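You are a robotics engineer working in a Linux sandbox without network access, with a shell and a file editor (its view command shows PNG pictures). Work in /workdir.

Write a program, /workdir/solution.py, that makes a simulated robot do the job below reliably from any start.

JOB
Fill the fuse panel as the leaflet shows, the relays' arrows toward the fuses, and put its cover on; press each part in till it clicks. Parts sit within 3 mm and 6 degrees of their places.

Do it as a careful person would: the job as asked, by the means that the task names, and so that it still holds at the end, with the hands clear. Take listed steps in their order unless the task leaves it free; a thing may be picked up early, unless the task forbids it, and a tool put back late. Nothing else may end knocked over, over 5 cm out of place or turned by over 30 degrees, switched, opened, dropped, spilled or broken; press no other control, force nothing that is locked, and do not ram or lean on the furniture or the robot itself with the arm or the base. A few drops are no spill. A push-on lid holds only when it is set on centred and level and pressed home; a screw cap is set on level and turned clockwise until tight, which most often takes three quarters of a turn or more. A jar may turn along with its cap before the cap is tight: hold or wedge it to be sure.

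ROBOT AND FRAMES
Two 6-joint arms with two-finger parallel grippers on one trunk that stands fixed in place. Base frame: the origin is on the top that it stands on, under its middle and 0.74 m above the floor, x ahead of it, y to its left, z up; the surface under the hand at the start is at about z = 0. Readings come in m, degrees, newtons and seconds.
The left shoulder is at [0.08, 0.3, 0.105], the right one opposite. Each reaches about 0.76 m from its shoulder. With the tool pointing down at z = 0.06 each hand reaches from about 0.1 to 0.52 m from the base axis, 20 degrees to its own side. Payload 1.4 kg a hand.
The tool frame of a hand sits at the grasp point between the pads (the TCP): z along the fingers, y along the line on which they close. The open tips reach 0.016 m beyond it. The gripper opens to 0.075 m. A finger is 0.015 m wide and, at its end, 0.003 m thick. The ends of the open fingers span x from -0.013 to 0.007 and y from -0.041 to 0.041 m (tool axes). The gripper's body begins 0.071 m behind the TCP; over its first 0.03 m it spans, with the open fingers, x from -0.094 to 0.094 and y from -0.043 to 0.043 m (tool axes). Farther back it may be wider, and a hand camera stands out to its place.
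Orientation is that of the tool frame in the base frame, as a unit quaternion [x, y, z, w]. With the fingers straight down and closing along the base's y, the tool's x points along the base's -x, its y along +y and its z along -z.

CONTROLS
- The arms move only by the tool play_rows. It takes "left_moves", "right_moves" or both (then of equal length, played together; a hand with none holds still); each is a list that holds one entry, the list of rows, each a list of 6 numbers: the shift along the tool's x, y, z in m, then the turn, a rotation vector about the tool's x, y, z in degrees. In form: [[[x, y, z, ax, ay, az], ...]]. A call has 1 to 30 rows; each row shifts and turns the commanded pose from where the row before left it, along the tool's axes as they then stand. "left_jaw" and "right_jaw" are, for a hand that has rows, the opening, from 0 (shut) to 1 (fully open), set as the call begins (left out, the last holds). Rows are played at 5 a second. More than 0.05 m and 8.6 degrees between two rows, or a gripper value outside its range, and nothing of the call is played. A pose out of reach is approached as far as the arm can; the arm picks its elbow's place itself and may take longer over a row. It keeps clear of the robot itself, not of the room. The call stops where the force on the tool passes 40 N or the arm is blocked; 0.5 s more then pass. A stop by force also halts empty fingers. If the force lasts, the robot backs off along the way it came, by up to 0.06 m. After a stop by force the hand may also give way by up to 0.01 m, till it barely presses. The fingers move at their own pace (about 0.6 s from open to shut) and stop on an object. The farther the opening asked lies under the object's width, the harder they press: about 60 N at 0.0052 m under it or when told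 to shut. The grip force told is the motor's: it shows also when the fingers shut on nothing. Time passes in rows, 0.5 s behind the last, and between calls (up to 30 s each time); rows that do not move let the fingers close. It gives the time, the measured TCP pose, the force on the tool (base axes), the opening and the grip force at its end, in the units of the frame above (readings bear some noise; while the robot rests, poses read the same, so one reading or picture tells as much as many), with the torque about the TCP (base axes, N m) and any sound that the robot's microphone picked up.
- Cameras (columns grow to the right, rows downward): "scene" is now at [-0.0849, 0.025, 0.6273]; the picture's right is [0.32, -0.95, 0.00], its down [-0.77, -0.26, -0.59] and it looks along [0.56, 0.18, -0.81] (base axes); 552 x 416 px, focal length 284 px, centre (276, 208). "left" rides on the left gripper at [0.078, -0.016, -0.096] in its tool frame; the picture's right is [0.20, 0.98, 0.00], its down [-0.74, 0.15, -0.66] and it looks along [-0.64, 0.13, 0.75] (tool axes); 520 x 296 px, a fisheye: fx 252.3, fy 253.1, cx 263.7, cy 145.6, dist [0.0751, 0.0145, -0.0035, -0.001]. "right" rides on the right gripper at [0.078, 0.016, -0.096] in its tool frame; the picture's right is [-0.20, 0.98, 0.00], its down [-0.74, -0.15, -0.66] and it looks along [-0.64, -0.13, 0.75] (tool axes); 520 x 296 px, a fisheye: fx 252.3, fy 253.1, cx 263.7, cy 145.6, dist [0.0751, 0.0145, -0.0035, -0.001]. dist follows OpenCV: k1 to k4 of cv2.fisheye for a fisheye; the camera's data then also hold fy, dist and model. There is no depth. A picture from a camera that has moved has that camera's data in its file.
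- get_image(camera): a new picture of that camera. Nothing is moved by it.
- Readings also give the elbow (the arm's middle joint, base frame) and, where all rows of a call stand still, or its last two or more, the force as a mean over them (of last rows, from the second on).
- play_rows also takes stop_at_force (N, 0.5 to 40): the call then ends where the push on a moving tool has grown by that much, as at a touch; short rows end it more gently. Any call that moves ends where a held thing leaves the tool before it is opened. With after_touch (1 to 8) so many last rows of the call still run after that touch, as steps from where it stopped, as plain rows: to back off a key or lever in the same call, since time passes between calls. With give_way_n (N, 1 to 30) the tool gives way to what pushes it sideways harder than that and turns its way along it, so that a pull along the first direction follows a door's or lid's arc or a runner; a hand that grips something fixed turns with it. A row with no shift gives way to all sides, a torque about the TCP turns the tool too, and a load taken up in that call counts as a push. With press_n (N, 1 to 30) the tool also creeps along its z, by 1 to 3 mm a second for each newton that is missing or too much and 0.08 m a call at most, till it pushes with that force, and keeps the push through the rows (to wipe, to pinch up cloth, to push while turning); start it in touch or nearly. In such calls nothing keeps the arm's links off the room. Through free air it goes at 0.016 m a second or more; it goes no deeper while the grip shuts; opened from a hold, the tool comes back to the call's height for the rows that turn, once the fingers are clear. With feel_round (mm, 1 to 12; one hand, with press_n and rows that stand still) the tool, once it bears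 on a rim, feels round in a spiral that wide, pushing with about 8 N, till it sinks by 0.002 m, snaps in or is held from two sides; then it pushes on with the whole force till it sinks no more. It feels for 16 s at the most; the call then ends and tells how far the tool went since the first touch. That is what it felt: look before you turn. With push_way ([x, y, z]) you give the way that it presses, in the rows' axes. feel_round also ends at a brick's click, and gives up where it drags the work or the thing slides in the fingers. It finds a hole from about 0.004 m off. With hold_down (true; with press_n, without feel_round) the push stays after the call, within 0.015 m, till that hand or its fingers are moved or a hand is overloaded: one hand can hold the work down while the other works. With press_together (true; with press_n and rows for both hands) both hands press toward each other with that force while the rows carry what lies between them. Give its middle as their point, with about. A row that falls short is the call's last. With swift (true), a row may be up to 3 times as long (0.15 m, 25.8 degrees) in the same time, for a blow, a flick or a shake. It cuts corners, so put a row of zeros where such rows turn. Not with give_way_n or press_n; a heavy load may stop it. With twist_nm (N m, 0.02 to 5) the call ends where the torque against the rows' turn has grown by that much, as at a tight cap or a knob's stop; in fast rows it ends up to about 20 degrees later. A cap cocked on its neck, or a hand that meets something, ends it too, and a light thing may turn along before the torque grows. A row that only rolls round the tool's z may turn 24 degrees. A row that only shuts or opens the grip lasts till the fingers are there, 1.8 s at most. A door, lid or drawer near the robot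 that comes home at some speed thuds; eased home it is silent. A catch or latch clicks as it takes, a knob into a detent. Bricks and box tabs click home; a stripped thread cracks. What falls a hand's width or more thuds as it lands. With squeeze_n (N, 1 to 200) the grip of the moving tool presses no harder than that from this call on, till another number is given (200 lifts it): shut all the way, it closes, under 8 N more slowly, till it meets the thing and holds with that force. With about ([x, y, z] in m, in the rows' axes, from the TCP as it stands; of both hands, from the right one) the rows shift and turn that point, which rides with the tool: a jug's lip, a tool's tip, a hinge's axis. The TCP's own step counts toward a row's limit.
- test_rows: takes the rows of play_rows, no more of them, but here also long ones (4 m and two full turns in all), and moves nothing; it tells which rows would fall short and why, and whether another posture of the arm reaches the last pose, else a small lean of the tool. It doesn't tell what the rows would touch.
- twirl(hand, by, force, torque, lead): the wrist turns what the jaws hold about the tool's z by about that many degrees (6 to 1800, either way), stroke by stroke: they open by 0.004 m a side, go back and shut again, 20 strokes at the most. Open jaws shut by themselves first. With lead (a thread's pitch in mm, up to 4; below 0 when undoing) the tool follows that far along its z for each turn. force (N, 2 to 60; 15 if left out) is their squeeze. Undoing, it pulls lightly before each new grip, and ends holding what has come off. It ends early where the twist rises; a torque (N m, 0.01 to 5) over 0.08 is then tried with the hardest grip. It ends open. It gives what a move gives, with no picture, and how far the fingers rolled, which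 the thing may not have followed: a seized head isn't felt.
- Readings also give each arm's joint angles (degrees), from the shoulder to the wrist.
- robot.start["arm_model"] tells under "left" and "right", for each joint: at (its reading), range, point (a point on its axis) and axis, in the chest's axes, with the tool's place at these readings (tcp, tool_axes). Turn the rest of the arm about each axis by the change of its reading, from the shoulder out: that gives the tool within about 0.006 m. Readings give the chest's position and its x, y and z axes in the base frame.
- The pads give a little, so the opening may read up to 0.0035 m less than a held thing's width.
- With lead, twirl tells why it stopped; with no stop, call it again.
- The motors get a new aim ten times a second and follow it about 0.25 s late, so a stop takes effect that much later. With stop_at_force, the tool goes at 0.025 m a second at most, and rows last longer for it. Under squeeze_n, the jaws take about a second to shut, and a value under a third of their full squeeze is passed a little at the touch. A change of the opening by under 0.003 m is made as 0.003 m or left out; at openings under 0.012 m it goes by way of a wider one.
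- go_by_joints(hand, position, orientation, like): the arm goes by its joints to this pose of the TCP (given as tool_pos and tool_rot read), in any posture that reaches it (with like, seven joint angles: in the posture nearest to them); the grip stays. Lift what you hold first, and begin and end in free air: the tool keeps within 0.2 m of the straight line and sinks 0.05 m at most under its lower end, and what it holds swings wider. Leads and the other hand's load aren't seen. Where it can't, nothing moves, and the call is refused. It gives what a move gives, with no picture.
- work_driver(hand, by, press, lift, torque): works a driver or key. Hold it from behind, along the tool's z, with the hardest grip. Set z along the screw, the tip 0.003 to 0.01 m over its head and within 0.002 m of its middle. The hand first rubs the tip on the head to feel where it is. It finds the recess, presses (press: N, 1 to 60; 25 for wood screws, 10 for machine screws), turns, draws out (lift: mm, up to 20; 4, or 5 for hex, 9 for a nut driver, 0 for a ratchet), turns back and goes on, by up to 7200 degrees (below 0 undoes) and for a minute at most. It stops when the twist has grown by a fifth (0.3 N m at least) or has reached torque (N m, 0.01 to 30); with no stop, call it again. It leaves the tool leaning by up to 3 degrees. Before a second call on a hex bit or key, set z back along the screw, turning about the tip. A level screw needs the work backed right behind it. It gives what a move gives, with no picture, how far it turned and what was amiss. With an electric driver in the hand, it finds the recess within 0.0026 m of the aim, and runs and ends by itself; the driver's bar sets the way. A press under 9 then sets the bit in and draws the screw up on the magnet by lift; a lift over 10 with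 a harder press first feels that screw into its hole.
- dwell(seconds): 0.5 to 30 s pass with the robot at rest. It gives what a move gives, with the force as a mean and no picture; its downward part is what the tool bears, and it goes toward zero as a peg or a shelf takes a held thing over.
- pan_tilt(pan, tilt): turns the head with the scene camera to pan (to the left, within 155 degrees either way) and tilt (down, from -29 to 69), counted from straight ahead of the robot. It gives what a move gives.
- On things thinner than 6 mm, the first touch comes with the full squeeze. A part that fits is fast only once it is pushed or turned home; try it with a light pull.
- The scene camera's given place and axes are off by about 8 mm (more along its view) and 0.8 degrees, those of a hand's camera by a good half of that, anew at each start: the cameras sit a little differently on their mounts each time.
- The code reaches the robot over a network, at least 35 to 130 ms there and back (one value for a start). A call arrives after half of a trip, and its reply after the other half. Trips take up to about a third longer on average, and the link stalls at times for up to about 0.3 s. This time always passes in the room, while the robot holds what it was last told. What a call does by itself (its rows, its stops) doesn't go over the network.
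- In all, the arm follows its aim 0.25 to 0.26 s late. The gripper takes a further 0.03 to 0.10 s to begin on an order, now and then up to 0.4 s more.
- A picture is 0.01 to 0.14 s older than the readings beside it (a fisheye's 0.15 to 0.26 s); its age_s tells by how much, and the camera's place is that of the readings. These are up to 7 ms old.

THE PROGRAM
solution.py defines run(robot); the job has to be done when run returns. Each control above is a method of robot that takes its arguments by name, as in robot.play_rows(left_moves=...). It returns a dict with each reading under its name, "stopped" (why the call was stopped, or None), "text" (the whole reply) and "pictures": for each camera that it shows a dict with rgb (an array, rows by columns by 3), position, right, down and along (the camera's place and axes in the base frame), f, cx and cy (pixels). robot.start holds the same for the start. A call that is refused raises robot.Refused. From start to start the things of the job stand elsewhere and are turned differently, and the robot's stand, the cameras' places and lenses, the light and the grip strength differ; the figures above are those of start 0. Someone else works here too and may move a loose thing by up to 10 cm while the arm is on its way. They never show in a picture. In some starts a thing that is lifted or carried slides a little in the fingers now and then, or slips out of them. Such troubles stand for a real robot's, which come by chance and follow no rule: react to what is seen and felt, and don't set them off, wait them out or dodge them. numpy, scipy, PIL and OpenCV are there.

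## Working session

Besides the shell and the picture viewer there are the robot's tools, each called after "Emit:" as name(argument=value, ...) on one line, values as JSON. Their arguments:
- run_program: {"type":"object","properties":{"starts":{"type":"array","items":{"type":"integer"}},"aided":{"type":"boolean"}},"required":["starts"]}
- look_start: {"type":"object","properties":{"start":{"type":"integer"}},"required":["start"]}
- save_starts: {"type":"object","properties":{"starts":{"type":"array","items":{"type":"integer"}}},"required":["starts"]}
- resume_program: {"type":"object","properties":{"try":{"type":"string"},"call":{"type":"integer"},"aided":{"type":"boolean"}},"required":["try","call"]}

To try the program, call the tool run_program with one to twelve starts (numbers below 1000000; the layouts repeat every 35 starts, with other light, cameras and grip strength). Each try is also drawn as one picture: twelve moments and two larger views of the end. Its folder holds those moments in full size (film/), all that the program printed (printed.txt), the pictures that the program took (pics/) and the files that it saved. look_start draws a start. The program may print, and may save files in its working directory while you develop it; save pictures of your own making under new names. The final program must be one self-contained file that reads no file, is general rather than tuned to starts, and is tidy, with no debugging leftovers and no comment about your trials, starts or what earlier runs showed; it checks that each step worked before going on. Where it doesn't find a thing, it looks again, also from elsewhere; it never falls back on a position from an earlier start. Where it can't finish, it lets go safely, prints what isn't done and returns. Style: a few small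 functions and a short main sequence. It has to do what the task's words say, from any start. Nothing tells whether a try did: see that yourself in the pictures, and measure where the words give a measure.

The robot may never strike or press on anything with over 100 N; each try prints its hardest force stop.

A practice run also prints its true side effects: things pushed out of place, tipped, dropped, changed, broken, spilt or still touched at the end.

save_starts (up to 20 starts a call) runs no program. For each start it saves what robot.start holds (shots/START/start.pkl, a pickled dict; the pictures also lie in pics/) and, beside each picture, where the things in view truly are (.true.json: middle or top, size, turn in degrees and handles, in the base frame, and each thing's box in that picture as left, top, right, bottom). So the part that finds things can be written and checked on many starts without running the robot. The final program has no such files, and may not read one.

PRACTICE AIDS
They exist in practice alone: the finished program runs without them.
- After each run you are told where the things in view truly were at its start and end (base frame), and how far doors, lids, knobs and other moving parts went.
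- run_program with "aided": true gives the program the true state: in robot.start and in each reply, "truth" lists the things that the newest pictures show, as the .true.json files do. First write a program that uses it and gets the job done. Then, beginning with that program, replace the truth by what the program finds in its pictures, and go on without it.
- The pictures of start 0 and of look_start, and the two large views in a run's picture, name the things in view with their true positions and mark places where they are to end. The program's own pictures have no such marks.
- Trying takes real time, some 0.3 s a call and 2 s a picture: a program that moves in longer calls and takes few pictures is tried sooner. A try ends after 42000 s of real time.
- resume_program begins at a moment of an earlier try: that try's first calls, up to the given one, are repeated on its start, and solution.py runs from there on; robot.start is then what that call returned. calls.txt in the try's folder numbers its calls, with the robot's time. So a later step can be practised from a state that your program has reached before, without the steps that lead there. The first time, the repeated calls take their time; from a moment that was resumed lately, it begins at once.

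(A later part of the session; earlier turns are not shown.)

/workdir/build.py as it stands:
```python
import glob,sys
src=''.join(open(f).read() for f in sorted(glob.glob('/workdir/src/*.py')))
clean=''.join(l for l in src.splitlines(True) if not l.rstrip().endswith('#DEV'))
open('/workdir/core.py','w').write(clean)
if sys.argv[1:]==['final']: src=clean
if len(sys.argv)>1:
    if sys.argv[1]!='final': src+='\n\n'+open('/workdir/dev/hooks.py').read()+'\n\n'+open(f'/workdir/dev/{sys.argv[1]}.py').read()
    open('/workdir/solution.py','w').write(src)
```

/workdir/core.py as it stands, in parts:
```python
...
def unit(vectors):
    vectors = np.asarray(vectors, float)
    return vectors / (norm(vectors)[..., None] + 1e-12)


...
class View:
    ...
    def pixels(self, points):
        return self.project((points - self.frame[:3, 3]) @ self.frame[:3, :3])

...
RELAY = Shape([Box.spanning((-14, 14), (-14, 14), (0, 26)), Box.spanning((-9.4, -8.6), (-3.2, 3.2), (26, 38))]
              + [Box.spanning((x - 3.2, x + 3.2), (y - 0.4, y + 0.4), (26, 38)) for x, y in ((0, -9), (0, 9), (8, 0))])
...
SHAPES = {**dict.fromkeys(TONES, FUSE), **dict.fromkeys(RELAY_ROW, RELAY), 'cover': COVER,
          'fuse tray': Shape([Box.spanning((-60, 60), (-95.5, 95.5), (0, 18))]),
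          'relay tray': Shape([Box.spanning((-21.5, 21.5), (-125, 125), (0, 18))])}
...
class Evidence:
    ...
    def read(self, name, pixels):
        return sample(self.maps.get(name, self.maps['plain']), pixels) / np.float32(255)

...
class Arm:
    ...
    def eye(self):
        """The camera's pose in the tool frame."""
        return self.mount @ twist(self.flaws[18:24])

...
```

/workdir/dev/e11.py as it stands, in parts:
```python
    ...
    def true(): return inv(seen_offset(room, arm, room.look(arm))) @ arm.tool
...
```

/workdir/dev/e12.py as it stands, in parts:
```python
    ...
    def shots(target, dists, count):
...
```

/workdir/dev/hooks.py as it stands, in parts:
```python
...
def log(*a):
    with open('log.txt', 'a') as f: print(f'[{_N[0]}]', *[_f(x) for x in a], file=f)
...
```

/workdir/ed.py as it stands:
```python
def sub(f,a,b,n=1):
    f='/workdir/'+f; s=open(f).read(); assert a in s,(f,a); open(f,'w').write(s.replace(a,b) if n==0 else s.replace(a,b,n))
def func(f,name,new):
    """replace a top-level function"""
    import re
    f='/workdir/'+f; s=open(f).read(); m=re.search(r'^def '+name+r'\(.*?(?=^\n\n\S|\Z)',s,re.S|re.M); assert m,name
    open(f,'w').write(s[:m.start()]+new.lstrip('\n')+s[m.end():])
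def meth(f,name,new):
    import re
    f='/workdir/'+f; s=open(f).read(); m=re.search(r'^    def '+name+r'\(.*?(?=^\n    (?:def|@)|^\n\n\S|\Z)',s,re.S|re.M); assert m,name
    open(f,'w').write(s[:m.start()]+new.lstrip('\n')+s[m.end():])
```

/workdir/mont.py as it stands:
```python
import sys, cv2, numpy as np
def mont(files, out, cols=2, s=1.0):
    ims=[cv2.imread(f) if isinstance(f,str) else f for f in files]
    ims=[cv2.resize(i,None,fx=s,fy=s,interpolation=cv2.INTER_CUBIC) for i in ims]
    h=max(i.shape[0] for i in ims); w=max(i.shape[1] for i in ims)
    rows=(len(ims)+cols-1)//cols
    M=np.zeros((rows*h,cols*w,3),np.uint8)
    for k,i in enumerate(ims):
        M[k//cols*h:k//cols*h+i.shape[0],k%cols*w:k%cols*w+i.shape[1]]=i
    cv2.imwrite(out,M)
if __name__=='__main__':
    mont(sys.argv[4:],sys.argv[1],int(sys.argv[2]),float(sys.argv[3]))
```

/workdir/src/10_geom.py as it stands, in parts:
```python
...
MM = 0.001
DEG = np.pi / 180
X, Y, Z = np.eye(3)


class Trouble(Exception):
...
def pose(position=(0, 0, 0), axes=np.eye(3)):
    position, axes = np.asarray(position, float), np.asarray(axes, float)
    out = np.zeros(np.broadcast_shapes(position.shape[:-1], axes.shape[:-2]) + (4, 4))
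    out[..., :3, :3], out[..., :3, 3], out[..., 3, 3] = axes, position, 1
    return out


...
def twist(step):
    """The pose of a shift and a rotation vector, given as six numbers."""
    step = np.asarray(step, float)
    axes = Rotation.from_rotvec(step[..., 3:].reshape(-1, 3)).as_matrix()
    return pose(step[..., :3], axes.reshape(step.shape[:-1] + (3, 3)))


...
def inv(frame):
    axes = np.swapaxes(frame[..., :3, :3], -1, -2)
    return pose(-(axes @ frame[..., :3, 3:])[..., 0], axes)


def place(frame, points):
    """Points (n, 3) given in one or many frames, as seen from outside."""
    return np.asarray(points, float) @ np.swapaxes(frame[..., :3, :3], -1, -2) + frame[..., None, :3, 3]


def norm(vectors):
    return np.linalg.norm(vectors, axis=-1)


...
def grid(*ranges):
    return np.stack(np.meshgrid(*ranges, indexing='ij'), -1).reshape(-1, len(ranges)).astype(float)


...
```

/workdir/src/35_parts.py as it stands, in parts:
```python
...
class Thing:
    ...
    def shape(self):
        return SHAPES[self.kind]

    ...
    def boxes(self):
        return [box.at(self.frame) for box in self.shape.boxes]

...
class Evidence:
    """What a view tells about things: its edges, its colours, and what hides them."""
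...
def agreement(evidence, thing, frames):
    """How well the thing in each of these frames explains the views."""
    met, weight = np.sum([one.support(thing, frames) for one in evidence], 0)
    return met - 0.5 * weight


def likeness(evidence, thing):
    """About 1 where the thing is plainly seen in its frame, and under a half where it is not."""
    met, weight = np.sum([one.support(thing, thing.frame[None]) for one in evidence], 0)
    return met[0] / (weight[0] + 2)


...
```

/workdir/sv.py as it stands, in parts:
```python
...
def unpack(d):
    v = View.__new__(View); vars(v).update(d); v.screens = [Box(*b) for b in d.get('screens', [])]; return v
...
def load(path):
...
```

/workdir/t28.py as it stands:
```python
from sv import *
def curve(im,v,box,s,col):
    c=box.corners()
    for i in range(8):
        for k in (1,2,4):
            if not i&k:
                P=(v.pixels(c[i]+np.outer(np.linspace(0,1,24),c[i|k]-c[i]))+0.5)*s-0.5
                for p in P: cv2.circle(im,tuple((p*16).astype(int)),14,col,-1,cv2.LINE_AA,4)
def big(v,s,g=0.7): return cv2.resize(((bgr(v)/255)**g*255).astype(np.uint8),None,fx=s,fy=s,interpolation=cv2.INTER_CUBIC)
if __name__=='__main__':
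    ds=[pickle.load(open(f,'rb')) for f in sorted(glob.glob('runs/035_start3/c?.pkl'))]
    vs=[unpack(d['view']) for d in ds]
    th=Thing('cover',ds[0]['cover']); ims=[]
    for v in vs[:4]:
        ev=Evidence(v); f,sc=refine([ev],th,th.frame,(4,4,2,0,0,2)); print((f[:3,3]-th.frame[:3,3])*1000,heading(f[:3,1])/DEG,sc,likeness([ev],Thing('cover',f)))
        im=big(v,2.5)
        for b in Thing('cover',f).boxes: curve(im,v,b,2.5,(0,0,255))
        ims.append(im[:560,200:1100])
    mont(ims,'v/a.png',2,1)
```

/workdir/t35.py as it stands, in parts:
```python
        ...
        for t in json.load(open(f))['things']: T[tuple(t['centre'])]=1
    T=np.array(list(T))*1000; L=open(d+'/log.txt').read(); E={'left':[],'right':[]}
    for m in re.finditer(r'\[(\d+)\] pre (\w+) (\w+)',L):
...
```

```bash
cd /workdir && python3 - <<'E'
import json,glob,collections
import numpy as np
for s in range(35):
    T={}
    for f in glob.glob(f'shots/{s}/pics/*.true.json'):
        for t in json.load(open(f))['things']:
            if 'centre' in t: T[json.dumps(t['centre'])+t['name']]=t
    mm=lambda t:np.round(np.array(t['centre'])*1000).astype(int).tolist()
    P=[t for t in T.values() if 'amp' in t['name'] or t['name'].endswith('relay')]
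    odd=[(t['name'].split()[0],mm(t),t['tilt']) for t in P if t['tilt']!=90 or t['foot_top_z'][0]>0.001]
    p=[(mm(t)[:2],t['yaw']) for t in T.values() if 'panel' in t['name'] and 'cover' not in t['name'] and 'leaflet' not in t['name']]
    print(s,len(P),p[:1],odd)
E
```

```text
0 16 [] []
1 16 [] []
2 16 [] []
3 16 [] []
4 16 [] []
5 16 [] [('fifty', [303, 335, 5], 92), ('white', [346, 70, 14], 91)]
6 16 [] [('grey', [255, -506, 25], 0)]
7 16 [] [('fifty', [425, -112, 21], 34)]
8 16 [] [('grey', [298, -327, 14], 91)]
9 16 [] []
10 16 [] []
11 16 [] []
12 16 [] [('grey', [312, 63, 18], 104)]
13 16 [] []
14 16 [] []
15 16 [] []
16 16 [] [('fifty', [326, -65, 9], 103)]
17 16 [] [('sixty', [426, 303, 9], 60)]
18 16 [] [('thirty', [311, 334, 9], 105)]
19 16 [] [('twenty', [257, -19, 9], 104)]
20 16 [] [('thirty', [303, 372, 25], 0)]
21 16 [] []
22 16 [] []
23 16 [] [('grey', [255, -505, 25], 0)]
24 16 [] []
25 16 [] [('fifty', [319, -17, 11], 81)]
26 15 [] []
27 16 [] []
28 16 [] []
29 16 [] []
30 16 [] []
31 16 [] [('forty', [330, -7, 7], 83)]
32 16 [] []
33 16 [] []
34 16 [] []
```

```bash
cd /workdir && cp -r src src_038 && python3 - <<'E'
from ed import *
func('src/35_parts.py','refine','''
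def displaced(thing, frame, steps, axes):
    """The frames that a thing takes by steps (mm and degrees) along and about axes through its middle."""
    middle = pose(thing.shape.boxes[0].frame[:3, 3], frame[:3, :3].T @ axes)
    return frame @ middle @ twist(steps * STEP_UNITS) @ inv(middle)


def refine(evidence, thing, frame, spread, axes=np.eye(3), rounds=12, count=120):
    """The best frame near the given one, and its score. The spread is in mm and degrees, along and about the axes."""
    random, free = np.random.default_rng(0), np.flatnonzero(spread)
    mean, cloud = np.zeros(len(free)), np.eye(len(free))
    for _ in range(rounds):
        draws = mean + random.normal(0, 1, (count, len(free))) @ np.linalg.cholesky(cloud).T
        frames = displaced(thing, frame, draws @ np.diag(spread)[free], axes)
        scores = agreement(evidence, thing, frames) - 0.25 * (draws ** 2).sum(1)
        elite = draws[np.argsort(-scores)[:count // 10]]
        cloud = 0.25 * cloud + 0.75 * (elite - mean).T @ (elite - mean) / len(elite) + 1e-6 * np.eye(len(free))
        mean = elite.mean(0)
    return frames[scores.argmax()], scores.max()


def locate(evidence, thing, spread, axes=np.eye(3)):
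    """The best frame within a wide spread around a thing's own, refined from the best of many trials."""
    draws, fits = np.random.default_rng(0).normal(0, 1, (3000, 6)) * np.sign(spread), []
    frames, costs = displaced(thing, thing.frame, draws * spread, axes), 0.25 * (draws ** 2).sum(1)
    scores = np.concatenate([agreement(evidence, thing, some) for some in np.split(frames, 3)]) - costs
    for _ in range(5):
        best = scores.argmax()
        frame, score = refine(evidence, thing, frames[best], np.minimum(spread, (1.5, 1.5, 1.5, 3, 3, 3)), axes, 8, 80)
        fits.append((score - costs[best], frame))
        scores -= 9 * (norm(frames[:, :3, 3] - frames[best, :3, 3]) < 2.5 * MM)
    return refine(evidence, thing, max(fits, key=lambda f: f[0])[1], np.minimum(spread, (1, 1, 1, 2, 2, 2)), axes)[0]
''')
sub('src/10_geom.py','X, Y, Z = np.eye(3)\n','X, Y, Z = np.eye(3)\nSTEP_UNITS = np.repeat([MM, DEG], 3)\n')
E
python3 build.py; cat > t39.py <<'E'
from sv import *
from t28 import big,curve
import re
def draw(v,th,frames,name):
    c=v.pixels(th.middle); s=3; im=big(v,s)
    for f,col in zip(frames,((255,0,255),(0,255,0))):
        for b in Thing(th.kind,f).boxes:
            for p in (v.pixels(place(b.frame,[p for p in grid(*[np.linspace(-1,1,7)]*3) if (abs(p)==1).sum()>1]*b.half))+0.5)*s-0.5: cv2.circle(im,tuple((p*16).astype(int)),14,col,-1,cv2.LINE_AA,4)
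    x,y=((c-55)*s).astype(int).clip(0); im=im[y:y+330,x:x+330].copy(); cv2.putText(im,name,(2,14),0,0.5,(255,255,0)); return im
if __name__=='__main__':
  ims=[]; t=time.time(); n=0
  for f in sorted(glob.glob('runs/038_start*/s*_part.pkl'))[::int(sys.argv[1])]:
    d=pickle.load(open(f,'rb')); v=unpack(d['view']); ev=[Evidence(v)]; th=Thing(d['kind'],d['frame'])
    if th.kind=='cover': continue
    g=locate(ev,th,(5,5,5,1,1,1)); s0,s1=agreement(ev,th,np.array([th.frame,g])); sh=(g[:3,3]-th.frame[:3,3])*1000; n+=1
    if norm(sh)>3:
        name=f[14:-9]; print(name,th.kind,'%.1f %.1f'%(s0,s1),v.frame[:3,:3].T@sh,round(likeness(ev,th),2),round(likeness(ev,Thing(th.kind,g)),2)); ims.append(draw(v,th,[th.frame,g],name))
  print(n,(time.time()-t)/n); mont(ims[:20],'v/a.png',5,1)
E
rm -f v/a.png; python3 t39.py 2
```

```text
0/s0235 white 19.3 21.3 [ 0.3 -0.6 -3.1] 1.05 1.1
0/s0282 white 17.6 18.6 [-0.1  0.   3.2] 1.05 1.14
0/s0300 white 22.2 24.3 [ 0.3 -0.8  4.2] 1.06 1.14
0/s0354 grey 4.9 11.9 [1.3 4.4 5.9] 0.65 0.9
0/s0403 grey 1.4 9.7 [-4.  -5.  -2.7] 0.51 0.72
0/s0560 grey 20.4 24.2 [-0.5 -0.6  3.7] 1.04 1.16
0/s0669 grey 17.4 22.5 [ 0.1 -1.4  8.1] 0.99 1.16
0/s0745 grey 12.5 15.8 [ 0.9 -0.1  8.6] 0.85 1.0
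0/s0821 white 16.3 17.8 [-0.2  0.6 -3.3] 0.99 0.99
0/s0856 white 25.4 26.4 [-0.3  0.7 -3.9] 1.21 1.21
0/s1067 green 10.1 15.3 [-0.5  1.5 -9.4] 0.98 1.07
0/s1220 orange 12.5 14.9 [ 0.6 -0.1 -3.5] 1.03 1.08
0/s1401 red 13.7 16.2 [-0.8  1.4 -7.3] 1.1 1.09
0/s1459 yellow 18.2 20.5 [-0.2  0.6 -4.6] 1.18 1.18
0/s1544 yellow 11.5 16.2 [ 0.8 -2.8 -5. ] 0.98 1.13
0/s1562 yellow 13.0 16.6 [-0.8  1.8 -9.3] 1.06 1.1
0/s1626 orange 13.8 21.0 [-0.8 -3.5 -4.2] 1.0 1.28
0/s1711 blue 15.9 18.4 [-0.1  1.1 -7.6] 1.21 1.23
0/s1727 blue 11.3 12.9 [-0.2  0.7 -5. ] 1.01 1.03
0/s1961 green 12.9 14.8 [-0.5  0.1 -4.5] 1.13 1.18
0/s1980 green 8.2 16.3 [ 1.7 -7.  -3.8] 0.86 1.09
0/s2063 green 6.3 15.6 [ 1.7 -7.8 -5.4] 0.8 1.07
0/s2206 red 10.8 15.1 [-0.5  1.2 -6.8] 1.09 1.08
12/s0240 white 24.8 26.7 [ 0.  -0.6  3.4] 1.19 1.27
12/s0435 grey 10.6 18.8 [-0.9  5.   4.5] 0.84 1.13
12/s0459 grey 10.7 14.2 [-0.9 -0.5  4.8] 0.82 0.94
12/s0529 grey 11.8 15.9 [-0.7  0.6 -6.1] 0.79 0.87
12/s0546 grey 25.6 29.6 [ 0.3 -0.7  6.2] 1.2 1.34
12/s0615 white 16.8 21.3 [-0.5 -0.2  4.3] 0.95 1.1
12/s0634 white 3.3 17.2 [-1.2 -0.4 10.3] 0.56 0.95
12/s0693 blue 17.1 20.1 [-0.1  0.8 -5.7] 1.23 1.27
12/s0801 yellow 16.3 21.6 [-0.8  1.9 -9.7] 1.1 1.15
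12/s0878 green 13.0 14.8 [-0.3  0.6 -5.2] 1.13 1.17
12/s0896 green 12.1 14.4 [ 0.3  0.8 -5.9] 0.96 1.02
12/s1101 orange 16.1 18.8 [-0.1  0.3 -4. ] 1.28 1.3
12/s1118 orange 15.2 20.9 [ -0.5   2.1 -11.8] 1.09 1.15
12/s1225 red 17.7 19.2 [-0.5  0.7 -3.8] 1.24 1.26
12/s1356 yellow 14.9 17.0 [ 0.3 -0.3 -3.3] 1.21 1.27
12/s1375 yellow 12.9 17.2 [-0.4  2.3 -9.2] 1.03 1.1
12/s1521 yellow 8.4 19.7 [ 2.9 -8.  -6.9] 0.88 1.17
12/s1632 yellow 15.7 21.2 [-0.4  0.9 -6.5] 1.21 1.23
12/s1647 yellow 12.7 16.6 [-0.7  1.7 -7.1] 1.05 1.1
12/s1739 yellow 21.0 23.0 [-0.1  0.6 -4.3] 1.35 1.36
12/s1794 orange 16.3 17.5 [-0.3  1.1 -5.9] 1.21 1.22
12/s1813 orange 8.7 12.2 [ 0.7  1.  -3.9] 1.05 1.12
12/s1895 blue 16.8 18.8 [-0.3  0.  -4.1] 1.24 1.26
12/s1991 red 12.6 14.3 [0.2 0.1 4. ] 0.98 1.08
12/s2143 green 14.3 15.4 [-0.   0.5 -4.1] 1.17 1.2
12/s2161 green 11.2 15.6 [-0.6  2.3 -8.6] 0.95 1.03
27/s0224 white 32.8 34.3 [-0.1  0.5 -4.6] 1.37 1.36
27/s0364 white 16.6 19.0 [ 0.2  0.3 -5.1] 1.0 1.04
7/s0260 grey 4.9 18.0 [-1.9 -6.1 -4.8] 0.64 0.96
7/s0422 grey -1.2 4.8 [  1.6 -11.6  -6.4] 0.4 0.62
7/s0463 grey 22.7 26.4 [ 0.6  0.9 -5.6] 1.04 1.06
9/s0254 grey 11.8 13.9 [2.1 6.2 1.7] 0.84 0.87
9/s0353 grey 15.3 16.0 [0.2 0.2 4.5] 0.92 0.96
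9/s0455 white 8.0 9.2 [-0.1  0.7  3.7] 0.74 0.78
9/s0778 blue 12.6 13.9 [ 0.5  0.6 -3.9] 1.11 1.11
9/s1062 orange 12.1 14.4 [ 1.   1.4 -4.3] 1.01 1.07
9/s1169 yellow 15.5 16.5 [-0.1  1.   3.9] 1.14 1.16
9/s1188 yellow 13.1 16.2 [ 1.3  1.2 -4.1] 1.12 1.17
9/s1237 green 14.4 15.7 [ 0.1  0.4 -3.5] 1.09 1.08
9/s1351 orange 16.0 16.9 [-0.   0.4 -3.2] 1.2 1.21
9/s1369 orange 10.8 13.5 [ 0.9  0.8 -3.5] 1.0 1.1
9/s1447 blue 15.6 16.7 [ 0.1  0.4 -3.1] 1.12 1.12
9/s1565 yellow 14.4 16.6 [ 0.6  0.9 -4.4] 1.13 1.18
9/s1646 red 14.0 14.8 [ 0.6  1.  -4. ] 1.06 1.04
109 0.5047280657182046
```

View /workdir/v/a.png

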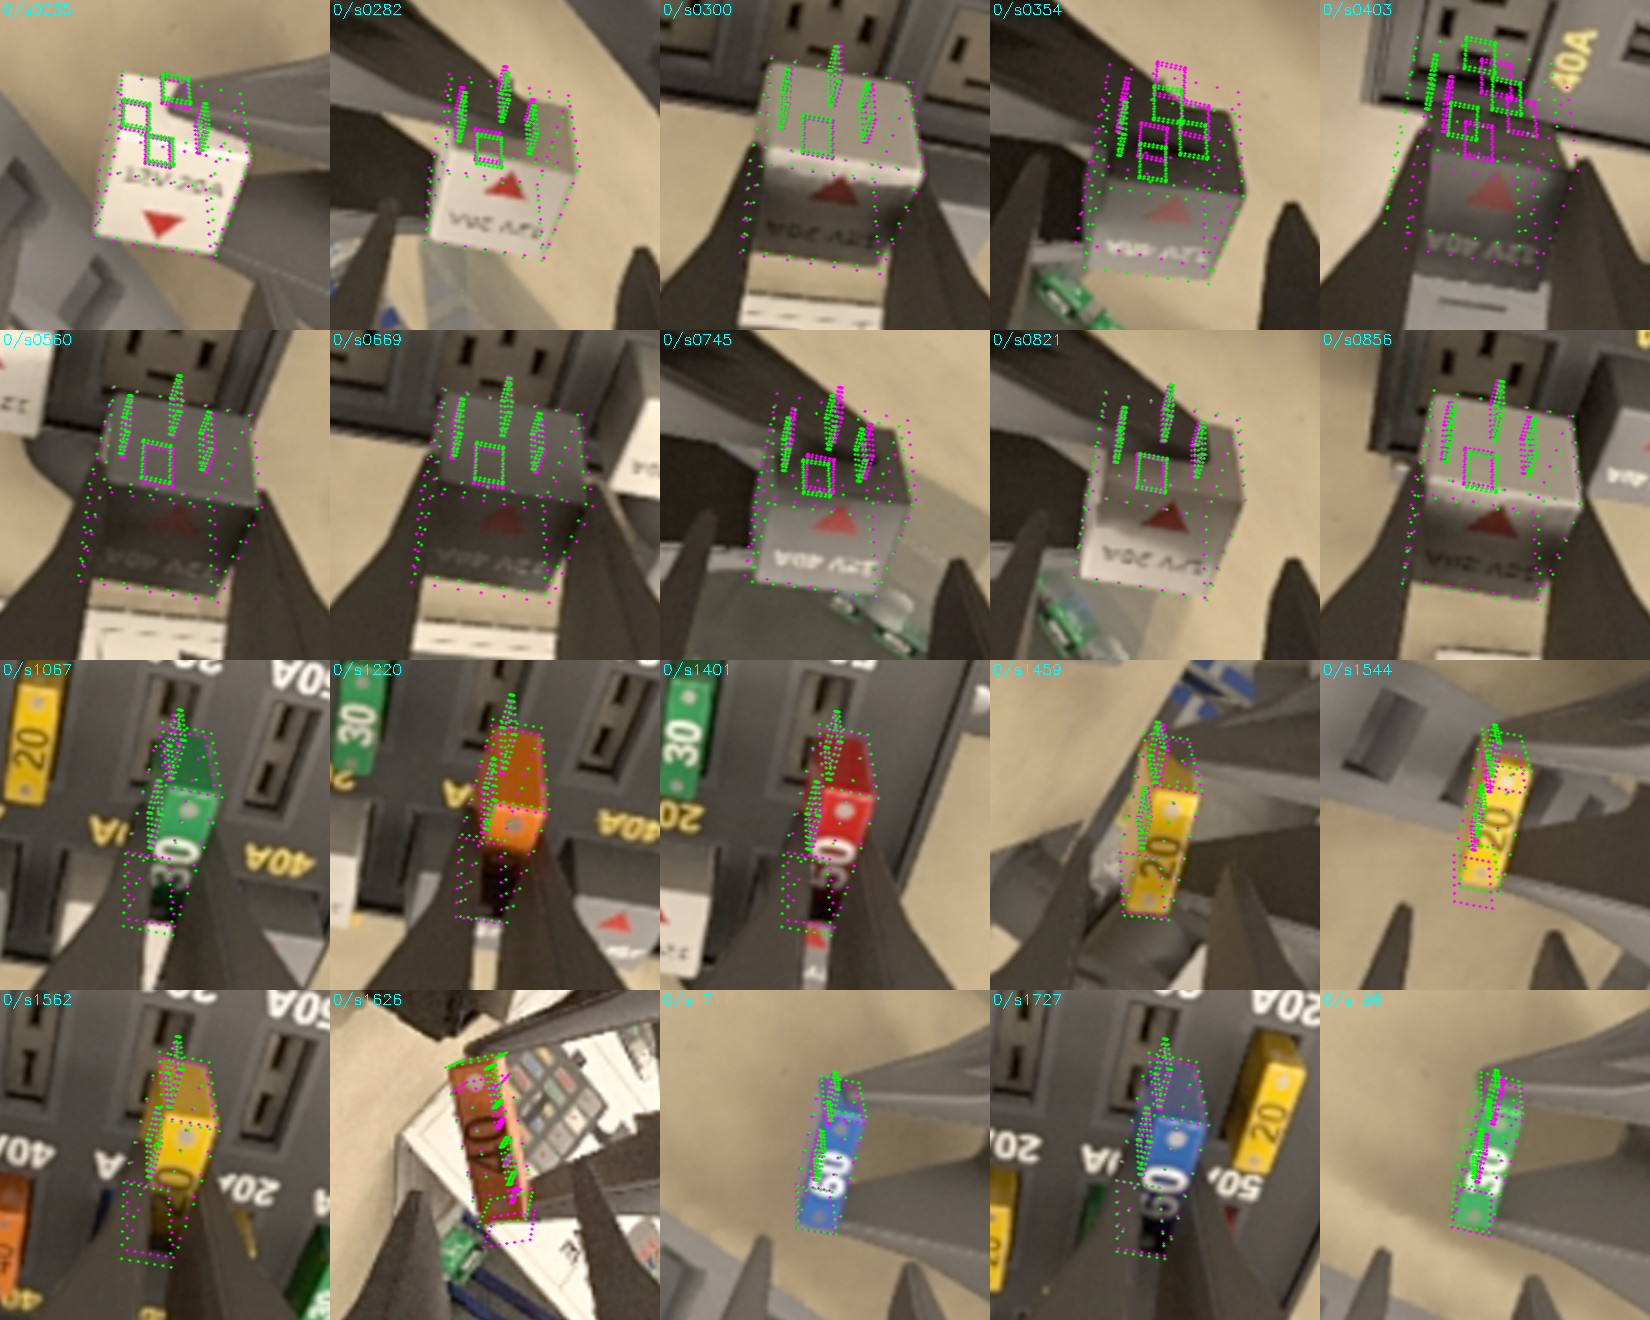

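```bash
cd /workdir && cat > t40.py <<'E'
from sv import *
import re
def cases():
    out=[]
    for d in sorted(glob.glob('runs/038_start*')):
        L=open(d+'/log.txt').read().splitlines(); shots=sorted(glob.glob(d+'/s*_part.pkl')); num=[int(s[-13:-9]) for s in shots]
        for i,l in enumerate(L):
            if '] insert ' not in l: continue
            rest=[x for x in L[i+1:i+60] if 'TEXT' not in x and 'labels' not in x and 'LEAN' not in x and 'refused' not in x]
            if len(rest)<3 or ' load ' not in rest[0] or ' gauge ' not in rest[1]: continue
            nums=lambda x:np.array(re.findall(r'-?\d+\.?\d*',x),float)
            a,g,r=nums(rest[0]),nums(rest[1]),nums(rest[2])
            if r[-1]<-10.5: continue
            k=num.index(int(a[0])); S=[pickle.load(open(shots[j],'rb')) for j in (k-2,k-1,k)]
            V=[unpack(s['view']) for s in S]; th=Thing(S[2]['kind'],S[2]['frame'])
            ray=unit(place(th.frame,[th.shape.length*Z])[0]-V[2].frame[:3,3]); true=pose(g[-1]*MM*ray)@th.frame
            corr=twist(a[1:7]*STEP_UNITS)@inv(th.frame)@true
            out.append((d[14:]+'/%d'%a[0],th.kind,V,[S[1]['frame']@corr,S[1]['frame']@corr,true],corr,g[-1]))
    return out
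if __name__=='__main__':
  R={}
  for name,kind,V,F,corr,s in cases():
    row=[]
    for v,f in zip(V,F):
        ev=[Evidence(v)]; th=Thing(kind,f); ray=unit(th.middle-v.frame[:3,3]); u=unit(np.cross(ray,Z)); A=np.c_[u,np.cross(ray,u),ray]
        g=refine(ev,th,f,(1.5,1.5,6,0.7,0.7,0.7),A,14,150)[0]; row.append((Thing(kind,g).middle-th.middle)@ray*1000)
    R.setdefault(SHAPES[kind] is RELAY,[]).append(row+list(corr[:3,3]*1000))
  for k,r in R.items(): r=np.array(r); print('relay' if k else 'fuse',len(r),'median',np.median(r,0),'sd',r.std(0)); print(r[:14].T)
E
python3 t40.py
```

```text
relay 21 median [ 2.1  2.8  3.4 -1.6  0.6 -0.2] sd [2.4 3.8 2.6 2.9 0.8 3.2]
[[  1.   -0.    0.1   0.1   2.1  -2.8   3.7   2.1   1.    3.9  -2.1   1.4   3.1  -2.9]
 [  1.  -10.9   0.7   5.4   6.2  -2.8   4.6   3.    1.3   4.3  -1.3   0.5   0.7   4.1]
 [  2.9   0.6   3.4   5.4   6.5  -2.9   6.1   4.7   1.7   4.1   6.3  -0.8   7.6   2.4]
 [ -2.4   0.5  -3.3  -3.7  -4.4  -5.5  -0.2  -2.1  -1.9  -1.7  -3.4  -2.6  -1.6  -0.2]
 [ -0.    2.9   0.1   0.2  -0.5   0.5   0.7  -0.1  -0.3  -0.1   0.8   0.7  -0.5  -0.8]
 [  1.6   2.    2.4   1.9   3.8   4.9  -0.2   1.    1.4   1.5   4.5  -4.   -0.5  -1.6]]
fuse 38 median [-0.5  0.8 -6.  -0.2  2.9 -2.1] sd [3.  3.5 2.5 0.3 3.7 3.6]
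[[ -0.4  -0.    1.7   0.3  -2.1  -0.9  -4.5   1.8  -1.9  -2.    1.8  -0.4   2.5  -4.8]
 [ -1.2   2.3   0.3   1.4   1.9  -0.2  -5.6   2.9   0.2   2.    3.4   1.3   1.3   3.4]
 [ -4.7  -4.5   0.   -5.9  -4.9  -6.3 -14.  -10.3  -4.   -6.7  -7.4  -5.2  -3.3  -6.7]
 [  0.2   0.   -1.1  -0.1  -0.3  -0.3  -0.3  -0.2  -0.5  -0.2   0.1  -0.4  -0.2  -0. ]
 [  5.4   6.    1.2   3.4   1.5   1.8  -1.6   3.2   3.9   3.5   3.6   3.    5.3   6.9]
 [ -3.1  -4.7  -2.5  -2.2   0.1  -0.7   0.9  -1.3  -5.5  -3.2  -4.9  -2.1  -4.6  -3.5]]
```

```bash
cd /workdir && for s in 0 12; do sed -n '/=== cover/,$p' runs/038_start$s/log.txt | grep -v 'stops so far' | cut -c1-170; done; python3 - <<'E'
from sv import *
for s in (0,9,12):
    D=pickle.load(open(f'runs/038_start{s}/data.pk','rb'))
    for d in D[-22:-2:2]: print(s,d[0],(d[2]-d[1])/DEG,np.array(d[3]))
E
```

```text
[2282] === cover
[2311] cover 6 [576.5 -70.6 54.7] 15.66
[2316] pre cover right 0 tilt 40 open 35.0 q 0.86
[2322] down [2.1 0.3 -0.7]
[2324] LEAN right 5 [0.5 -2.5 -1.4 -0.1 -0.7 -0.5] [26.4 33.6 -11.8 -60.7 -6.6 -8.1]
[2325] load [0.4 2.8 0.8 1.0 0.3 -0.3] 0.73
[2325] kept c t 3736.6
[2328] LEAN right 9 [0.1 1.3 -2.7 0.6 1.4 1.3] [58.6 41.5 -40.6 -37.4 18.4 23.9]
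[2332] LEAN right 3 [0.5 -2.6 -1.4 -1.5 -0.4 0.4] [59.5 41.0 -33.2 -44.7 17.2 24.6]
[2333] LEAN right 3 [0.5 -2.5 -1.3 -1.4 0.7 0.3] [59.5 40.7 -33.9 -44.8 17.3 24.7]
[2334] LEAN right 3 [0.5 -2.6 -1.2 -1.5 1.0 0.3] [59.5 40.7 -33.9 -44.8 17.3 24.7]
[2335] labels [0 1 2] rms 0.09 [-0.1 -0.4 -0.9 0.2 -0.3 0.2]
[2337] LEAN right 3 [-0.5 -2.2 0.9 -2.7 1.2 -0.6] [59.0 40.6 -30.1 -47.2 17.4 24.1]
[2338] LEAN right 3 [-0.4 -2.6 0.6 -3.4 1.3 -0.5] [59.0 40.5 -29.9 -47.5 17.5 24.1]
[2339] LEAN right 3 [-0.4 -3.0 -0.9 -4.0 1.4 -0.4] [59.0 40.4 -29.9 -47.5 17.5 24.0]
[2340] LEAN right 3 [-0.3 -3.0 -0.8 -4.6 1.4 0.3] [58.9 40.1 -29.9 -47.6 17.4 24.4]
[2341] labels [1 2 3] rms 0.12 [-0.2 -0.9 -1.3 0.3 -0.3 0.3]
[2343] labels [3] rms 0.02 [2.0 2.0 1.1 -0.1 -0.0 0.1]
[2343] caught [1 1 0] False [-1.0 -0.5 -2.8 0.5 -0.5 0.5]
[2345] TEXT play_rows  heard: snap
[2345] pressed True 18 F 15.9 3763.9
[2348] labels [1 2 3] rms 0.12 [1.5 0.2 -0.0 0.2 -0.2 0.3]
[2348] home [-1.3 0.4 -1.0 0.0 0.4 0.3]
[2351] kept k18 t 3769.8
[2351] === seated 18 cpu 385
[2351] END 18 3769.8 cpu 385
[2180] === cover
[2215] cover 8 [459.2 -223.5 54.7] 94.53
[2220] pre cover right 0 tilt 40 open 35.0 q 0.96
[2226] down [1.6 1.8 1.2]
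[2229] load [-0.1 0.3 -0.6 -0.0 0.2 0.2] 0.89
[2229] kept c t 3593.4
[2232] TROUBLE the right arm was stopped: stopped in row 5 (right hand): the held thing left the tool; the commanded pose is now the measured one 3596.5
[2262] cover 7 [479.1 -182.5 54.7] 98.63
[2268] pre cover right 0 tilt 39 open 35.0 q 0.88
[2274] down [3.1 0.8 0.5]
[2277] load [0.5 -0.4 -0.7 -0.3 -0.1 0.0] 0.83
[2277] kept c t 3650.4
[2280] LEAN right 15 [-0.2 -0.3 1.0 -3.2 -0.2 -0.6] [59.2 44.2 -46.5 -34.3 19.2 24.2]
[2282] LEAN right 2 [0.6 -1.8 0.8 -3.4 -1.2 0.8] [59.4 42.3 -35.5 -41.8 18.7 24.0]
[2283] LEAN right 3 [0.7 -2.1 0.3 -4.9 -1.1 0.9] [59.6 41.9 -35.0 -42.4 18.2 24.1]
[2284] LEAN right 3 [0.8 -2.4 -1.0 -6.5 -0.8 0.8] [59.6 41.9 -35.1 -42.4 17.9 24.2]
[2285] LEAN right 3 [0.8 -2.7 -1.5 -7.9 0.8 0.8] [59.6 41.8 -35.0 -42.6 18.0 24.1]
[2286] LEAN right 3 [0.8 -2.8 -2.2 -9.1 1.1 0.9] [59.6 41.7 -34.7 -42.9 17.9 24.0]
[2287] labels [1 2 3 5 6 7 8] rms 0.08 [-2.0 -2.7 -1.9 0.3 -0.6 0.2]
[2288] LEAN right 2 [-0.2 -1.4 1.8 -4.7 0.3 0.7] [59.1 41.3 -33.1 -44.0 18.8 23.9]
[2289] LEAN right 3 [-0.1 -1.0 0.8 -6.3 -1.0 0.7] [58.9 40.5 -31.4 -45.6 18.9 23.9]
[2290] LEAN right 3 [0.3 1.0 -1.0 -8.4 -1.4 0.7] [59.1 40.7 -31.6 -45.4 18.8 23.9]
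[2291] LEAN right 3 [0.5 1.2 -1.3 -10.4 -1.6 0.7] [59.2 40.7 -31.7 -45.5 18.6 23.9]
[2292] LEAN right 3 [0.7 1.5 -1.9 -12.2 -1.9 0.8] [59.2 40.7 -31.5 -45.7 18.6 23.8]
[2293] labels [0 1 2 3 8 9] rms 0.12 [-0.9 -2.4 -0.6 0.6 -0.6 0.3]
[2295] labels [2 9] rms 0.03 [0.8 1.7 1.6 -0.1 0.1 0.1]
[2295] caught [1 1 0] False [5.1 -7.5 -6.8 1.6 0.2 0.4]
[2299] pressed False 28 F 26.3 3682.9
[2302] labels [1 2 3] rms 0.06 [0.2 -1.0 -1.1 0.3 -0.4 0.2]
[2302] resting [-0.3 0.1 0.0 -0.0 0.0 -0.7] [0.2 2.5 1.0 -0.4 -0.1 -1.4]
[2306] LEAN right 3 [-0.5 -2.6 -0.8 -1.7 1.5 0.7] [57.5 40.1 -31.7 -46.7 20.4 22.9]
[2307] LEAN right 3 [-0.4 -2.9 -0.7 -1.7 1.1 0.6] [57.4 39.8 -31.9 -46.7 20.8 23.2]
[2309] labels [0 1 2 3] rms 0.08 [-0.0 -1.8 -1.3 0.3 -0.3 0.1]
[2315] labels [1 2 3] rms 0.09 [0.3 -0.8 -0.8 0.2 -0.3 0.2]
[2317] labels [1 2 3] rms 0.04 [2.0 -0.9 0.1 0.2 -0.1 0.2]
[2317] caught [-1 -1  0] False [-0.1 0.3 -8.8 -1.4 0.5 -0.4]
[2319] pressed True 18 F 20.1 3708.7
[2322] labels [1 2 3] rms 0.12 [0.1 0.0 -0.8 0.2 -0.3 0.2]
[2322] home [-0.7 0.9 -7.0 -1.1 0.3 -0.4]
[2325] kept k18 t 3714.5
[2325] === seated 18 cpu 438
[2325] END 18 3714.5 cpu 438
0 right [-0.4  1.2 -1.   0.6 -0.5 -0.6] [-7.6 -3.7 -1.7]
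0 right [-0.3  1.1 -1.  -1.   0.6  0.7] [-7. -3.  0.]
0 right [ 0.5 -2.5 -1.4 -0.1 -0.7 -0.5] [-0.4 -0.6 -5.3]
0 right [ 0.5 -1.8 -0.1 -1.6 -0.6 -0.4] [6.2 7.6 1.1]
0 right [ 0.5 -2.6 -1.4 -1.5 -0.4  0.4] [ 1.1  2.  -3.4]
0 right [ 0.5 -2.6 -1.2 -1.5  1.   0.3] [ 0.4  2.1 -3.3]
0 right [-0.5 -2.2  0.9 -2.7  1.2 -0.6] [2.8 5.4 0.8]
0 right [-0.4 -3.  -0.9 -4.   1.4 -0.4] [ 1.3  4.  -1.7]
0 right [ 0.   3.2  1.2  2.6 -1.1 -0.6] [-1.  -1.7  5. ]
0 right [-0.4  7.2  4.6 11.6 -3.3  0.7] [-3.3 -4.2 15.9]
9 right [-0.4  0.8  0.7  0.4  0.8  0.8] [-1.2  1.4  0.1]
9 right [-0.2  1.4  0.6 -0.7 -0.7 -0.6] [-0.4  0.8  2.3]
9 right [ 0.5 -2.2 -1.1  0.5 -0.7 -0.6] [-0.5  0.1 -3.6]
9 right [ 0.4 -1.3  0.8 -2.  -1.  -0.8] [ 2.9  0.1 -0.2]
9 right [ 0.2 -1.3 -1.   0.1 -0.6 -0.8] [ 0.3 -1.6 -4.4]
9 right [ 0.2 -1.1 -1.  -1.3  0.5 -0.7] [-0.6 -1.4 -3.8]
9 right [-0.3 -1.3 -0.9 -1.1 -0.8  0.5] [ 0.7  1.  -4. ]
9 right [-0.2 -1.2 -1.1 -1.2 -0.9  0.3] [-0.5 -0.3 -4.5]
9 right [ 0.3  0.5  2.   2.1 -0.7 -1.4] [ 5.2 -0.7  7.7]
9 right [ 0.2  2.8  4.   4.1 -0.2 -1.2] [ 1.3 -2.4 16.5]
12 right [-0.6  6.4  4.1  3.7 -1.5 -0.5] [-4.1 -7.3 16.3]
12 right [-0.7  9.7  5.4 10.2 -5.5  0.8] [-2.4 -1.4 24.9]
12 right [-0.3  1.2 -0.1 -2.4 -0.4 -0.3] [-2.7 -3.1  1.1]
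12 right [-0.6 -1.7  1.  -1.8  1.7 -1. ] [4.2 6.1 0.6]
12 right [-0.5 -2.6 -0.8 -1.7  1.5  0.7] [-1.5 -0.2 -3.9]
12 right [-0.5 -2.4 -0.6 -1.7 -0.2  0.5] [ 2.   3.  -3.8]
12 right [-0.5  1.1 -1.  -2.1  1.  -0.8] [-5.8 -7.6 -1.5]
12 right [-0.3  1.2 -1.4 -2.3  0.8  0.8] [-3.8 -4.6 -1.1]
12 right [-0.   2.   2.1  4.9 -1.9  0.5] [2.4 4.7 8.5]
12 right [ 0.3  7.9  5.4 10.6 -5.7 -0.6] [-1.3 -5.9 20.1]
```

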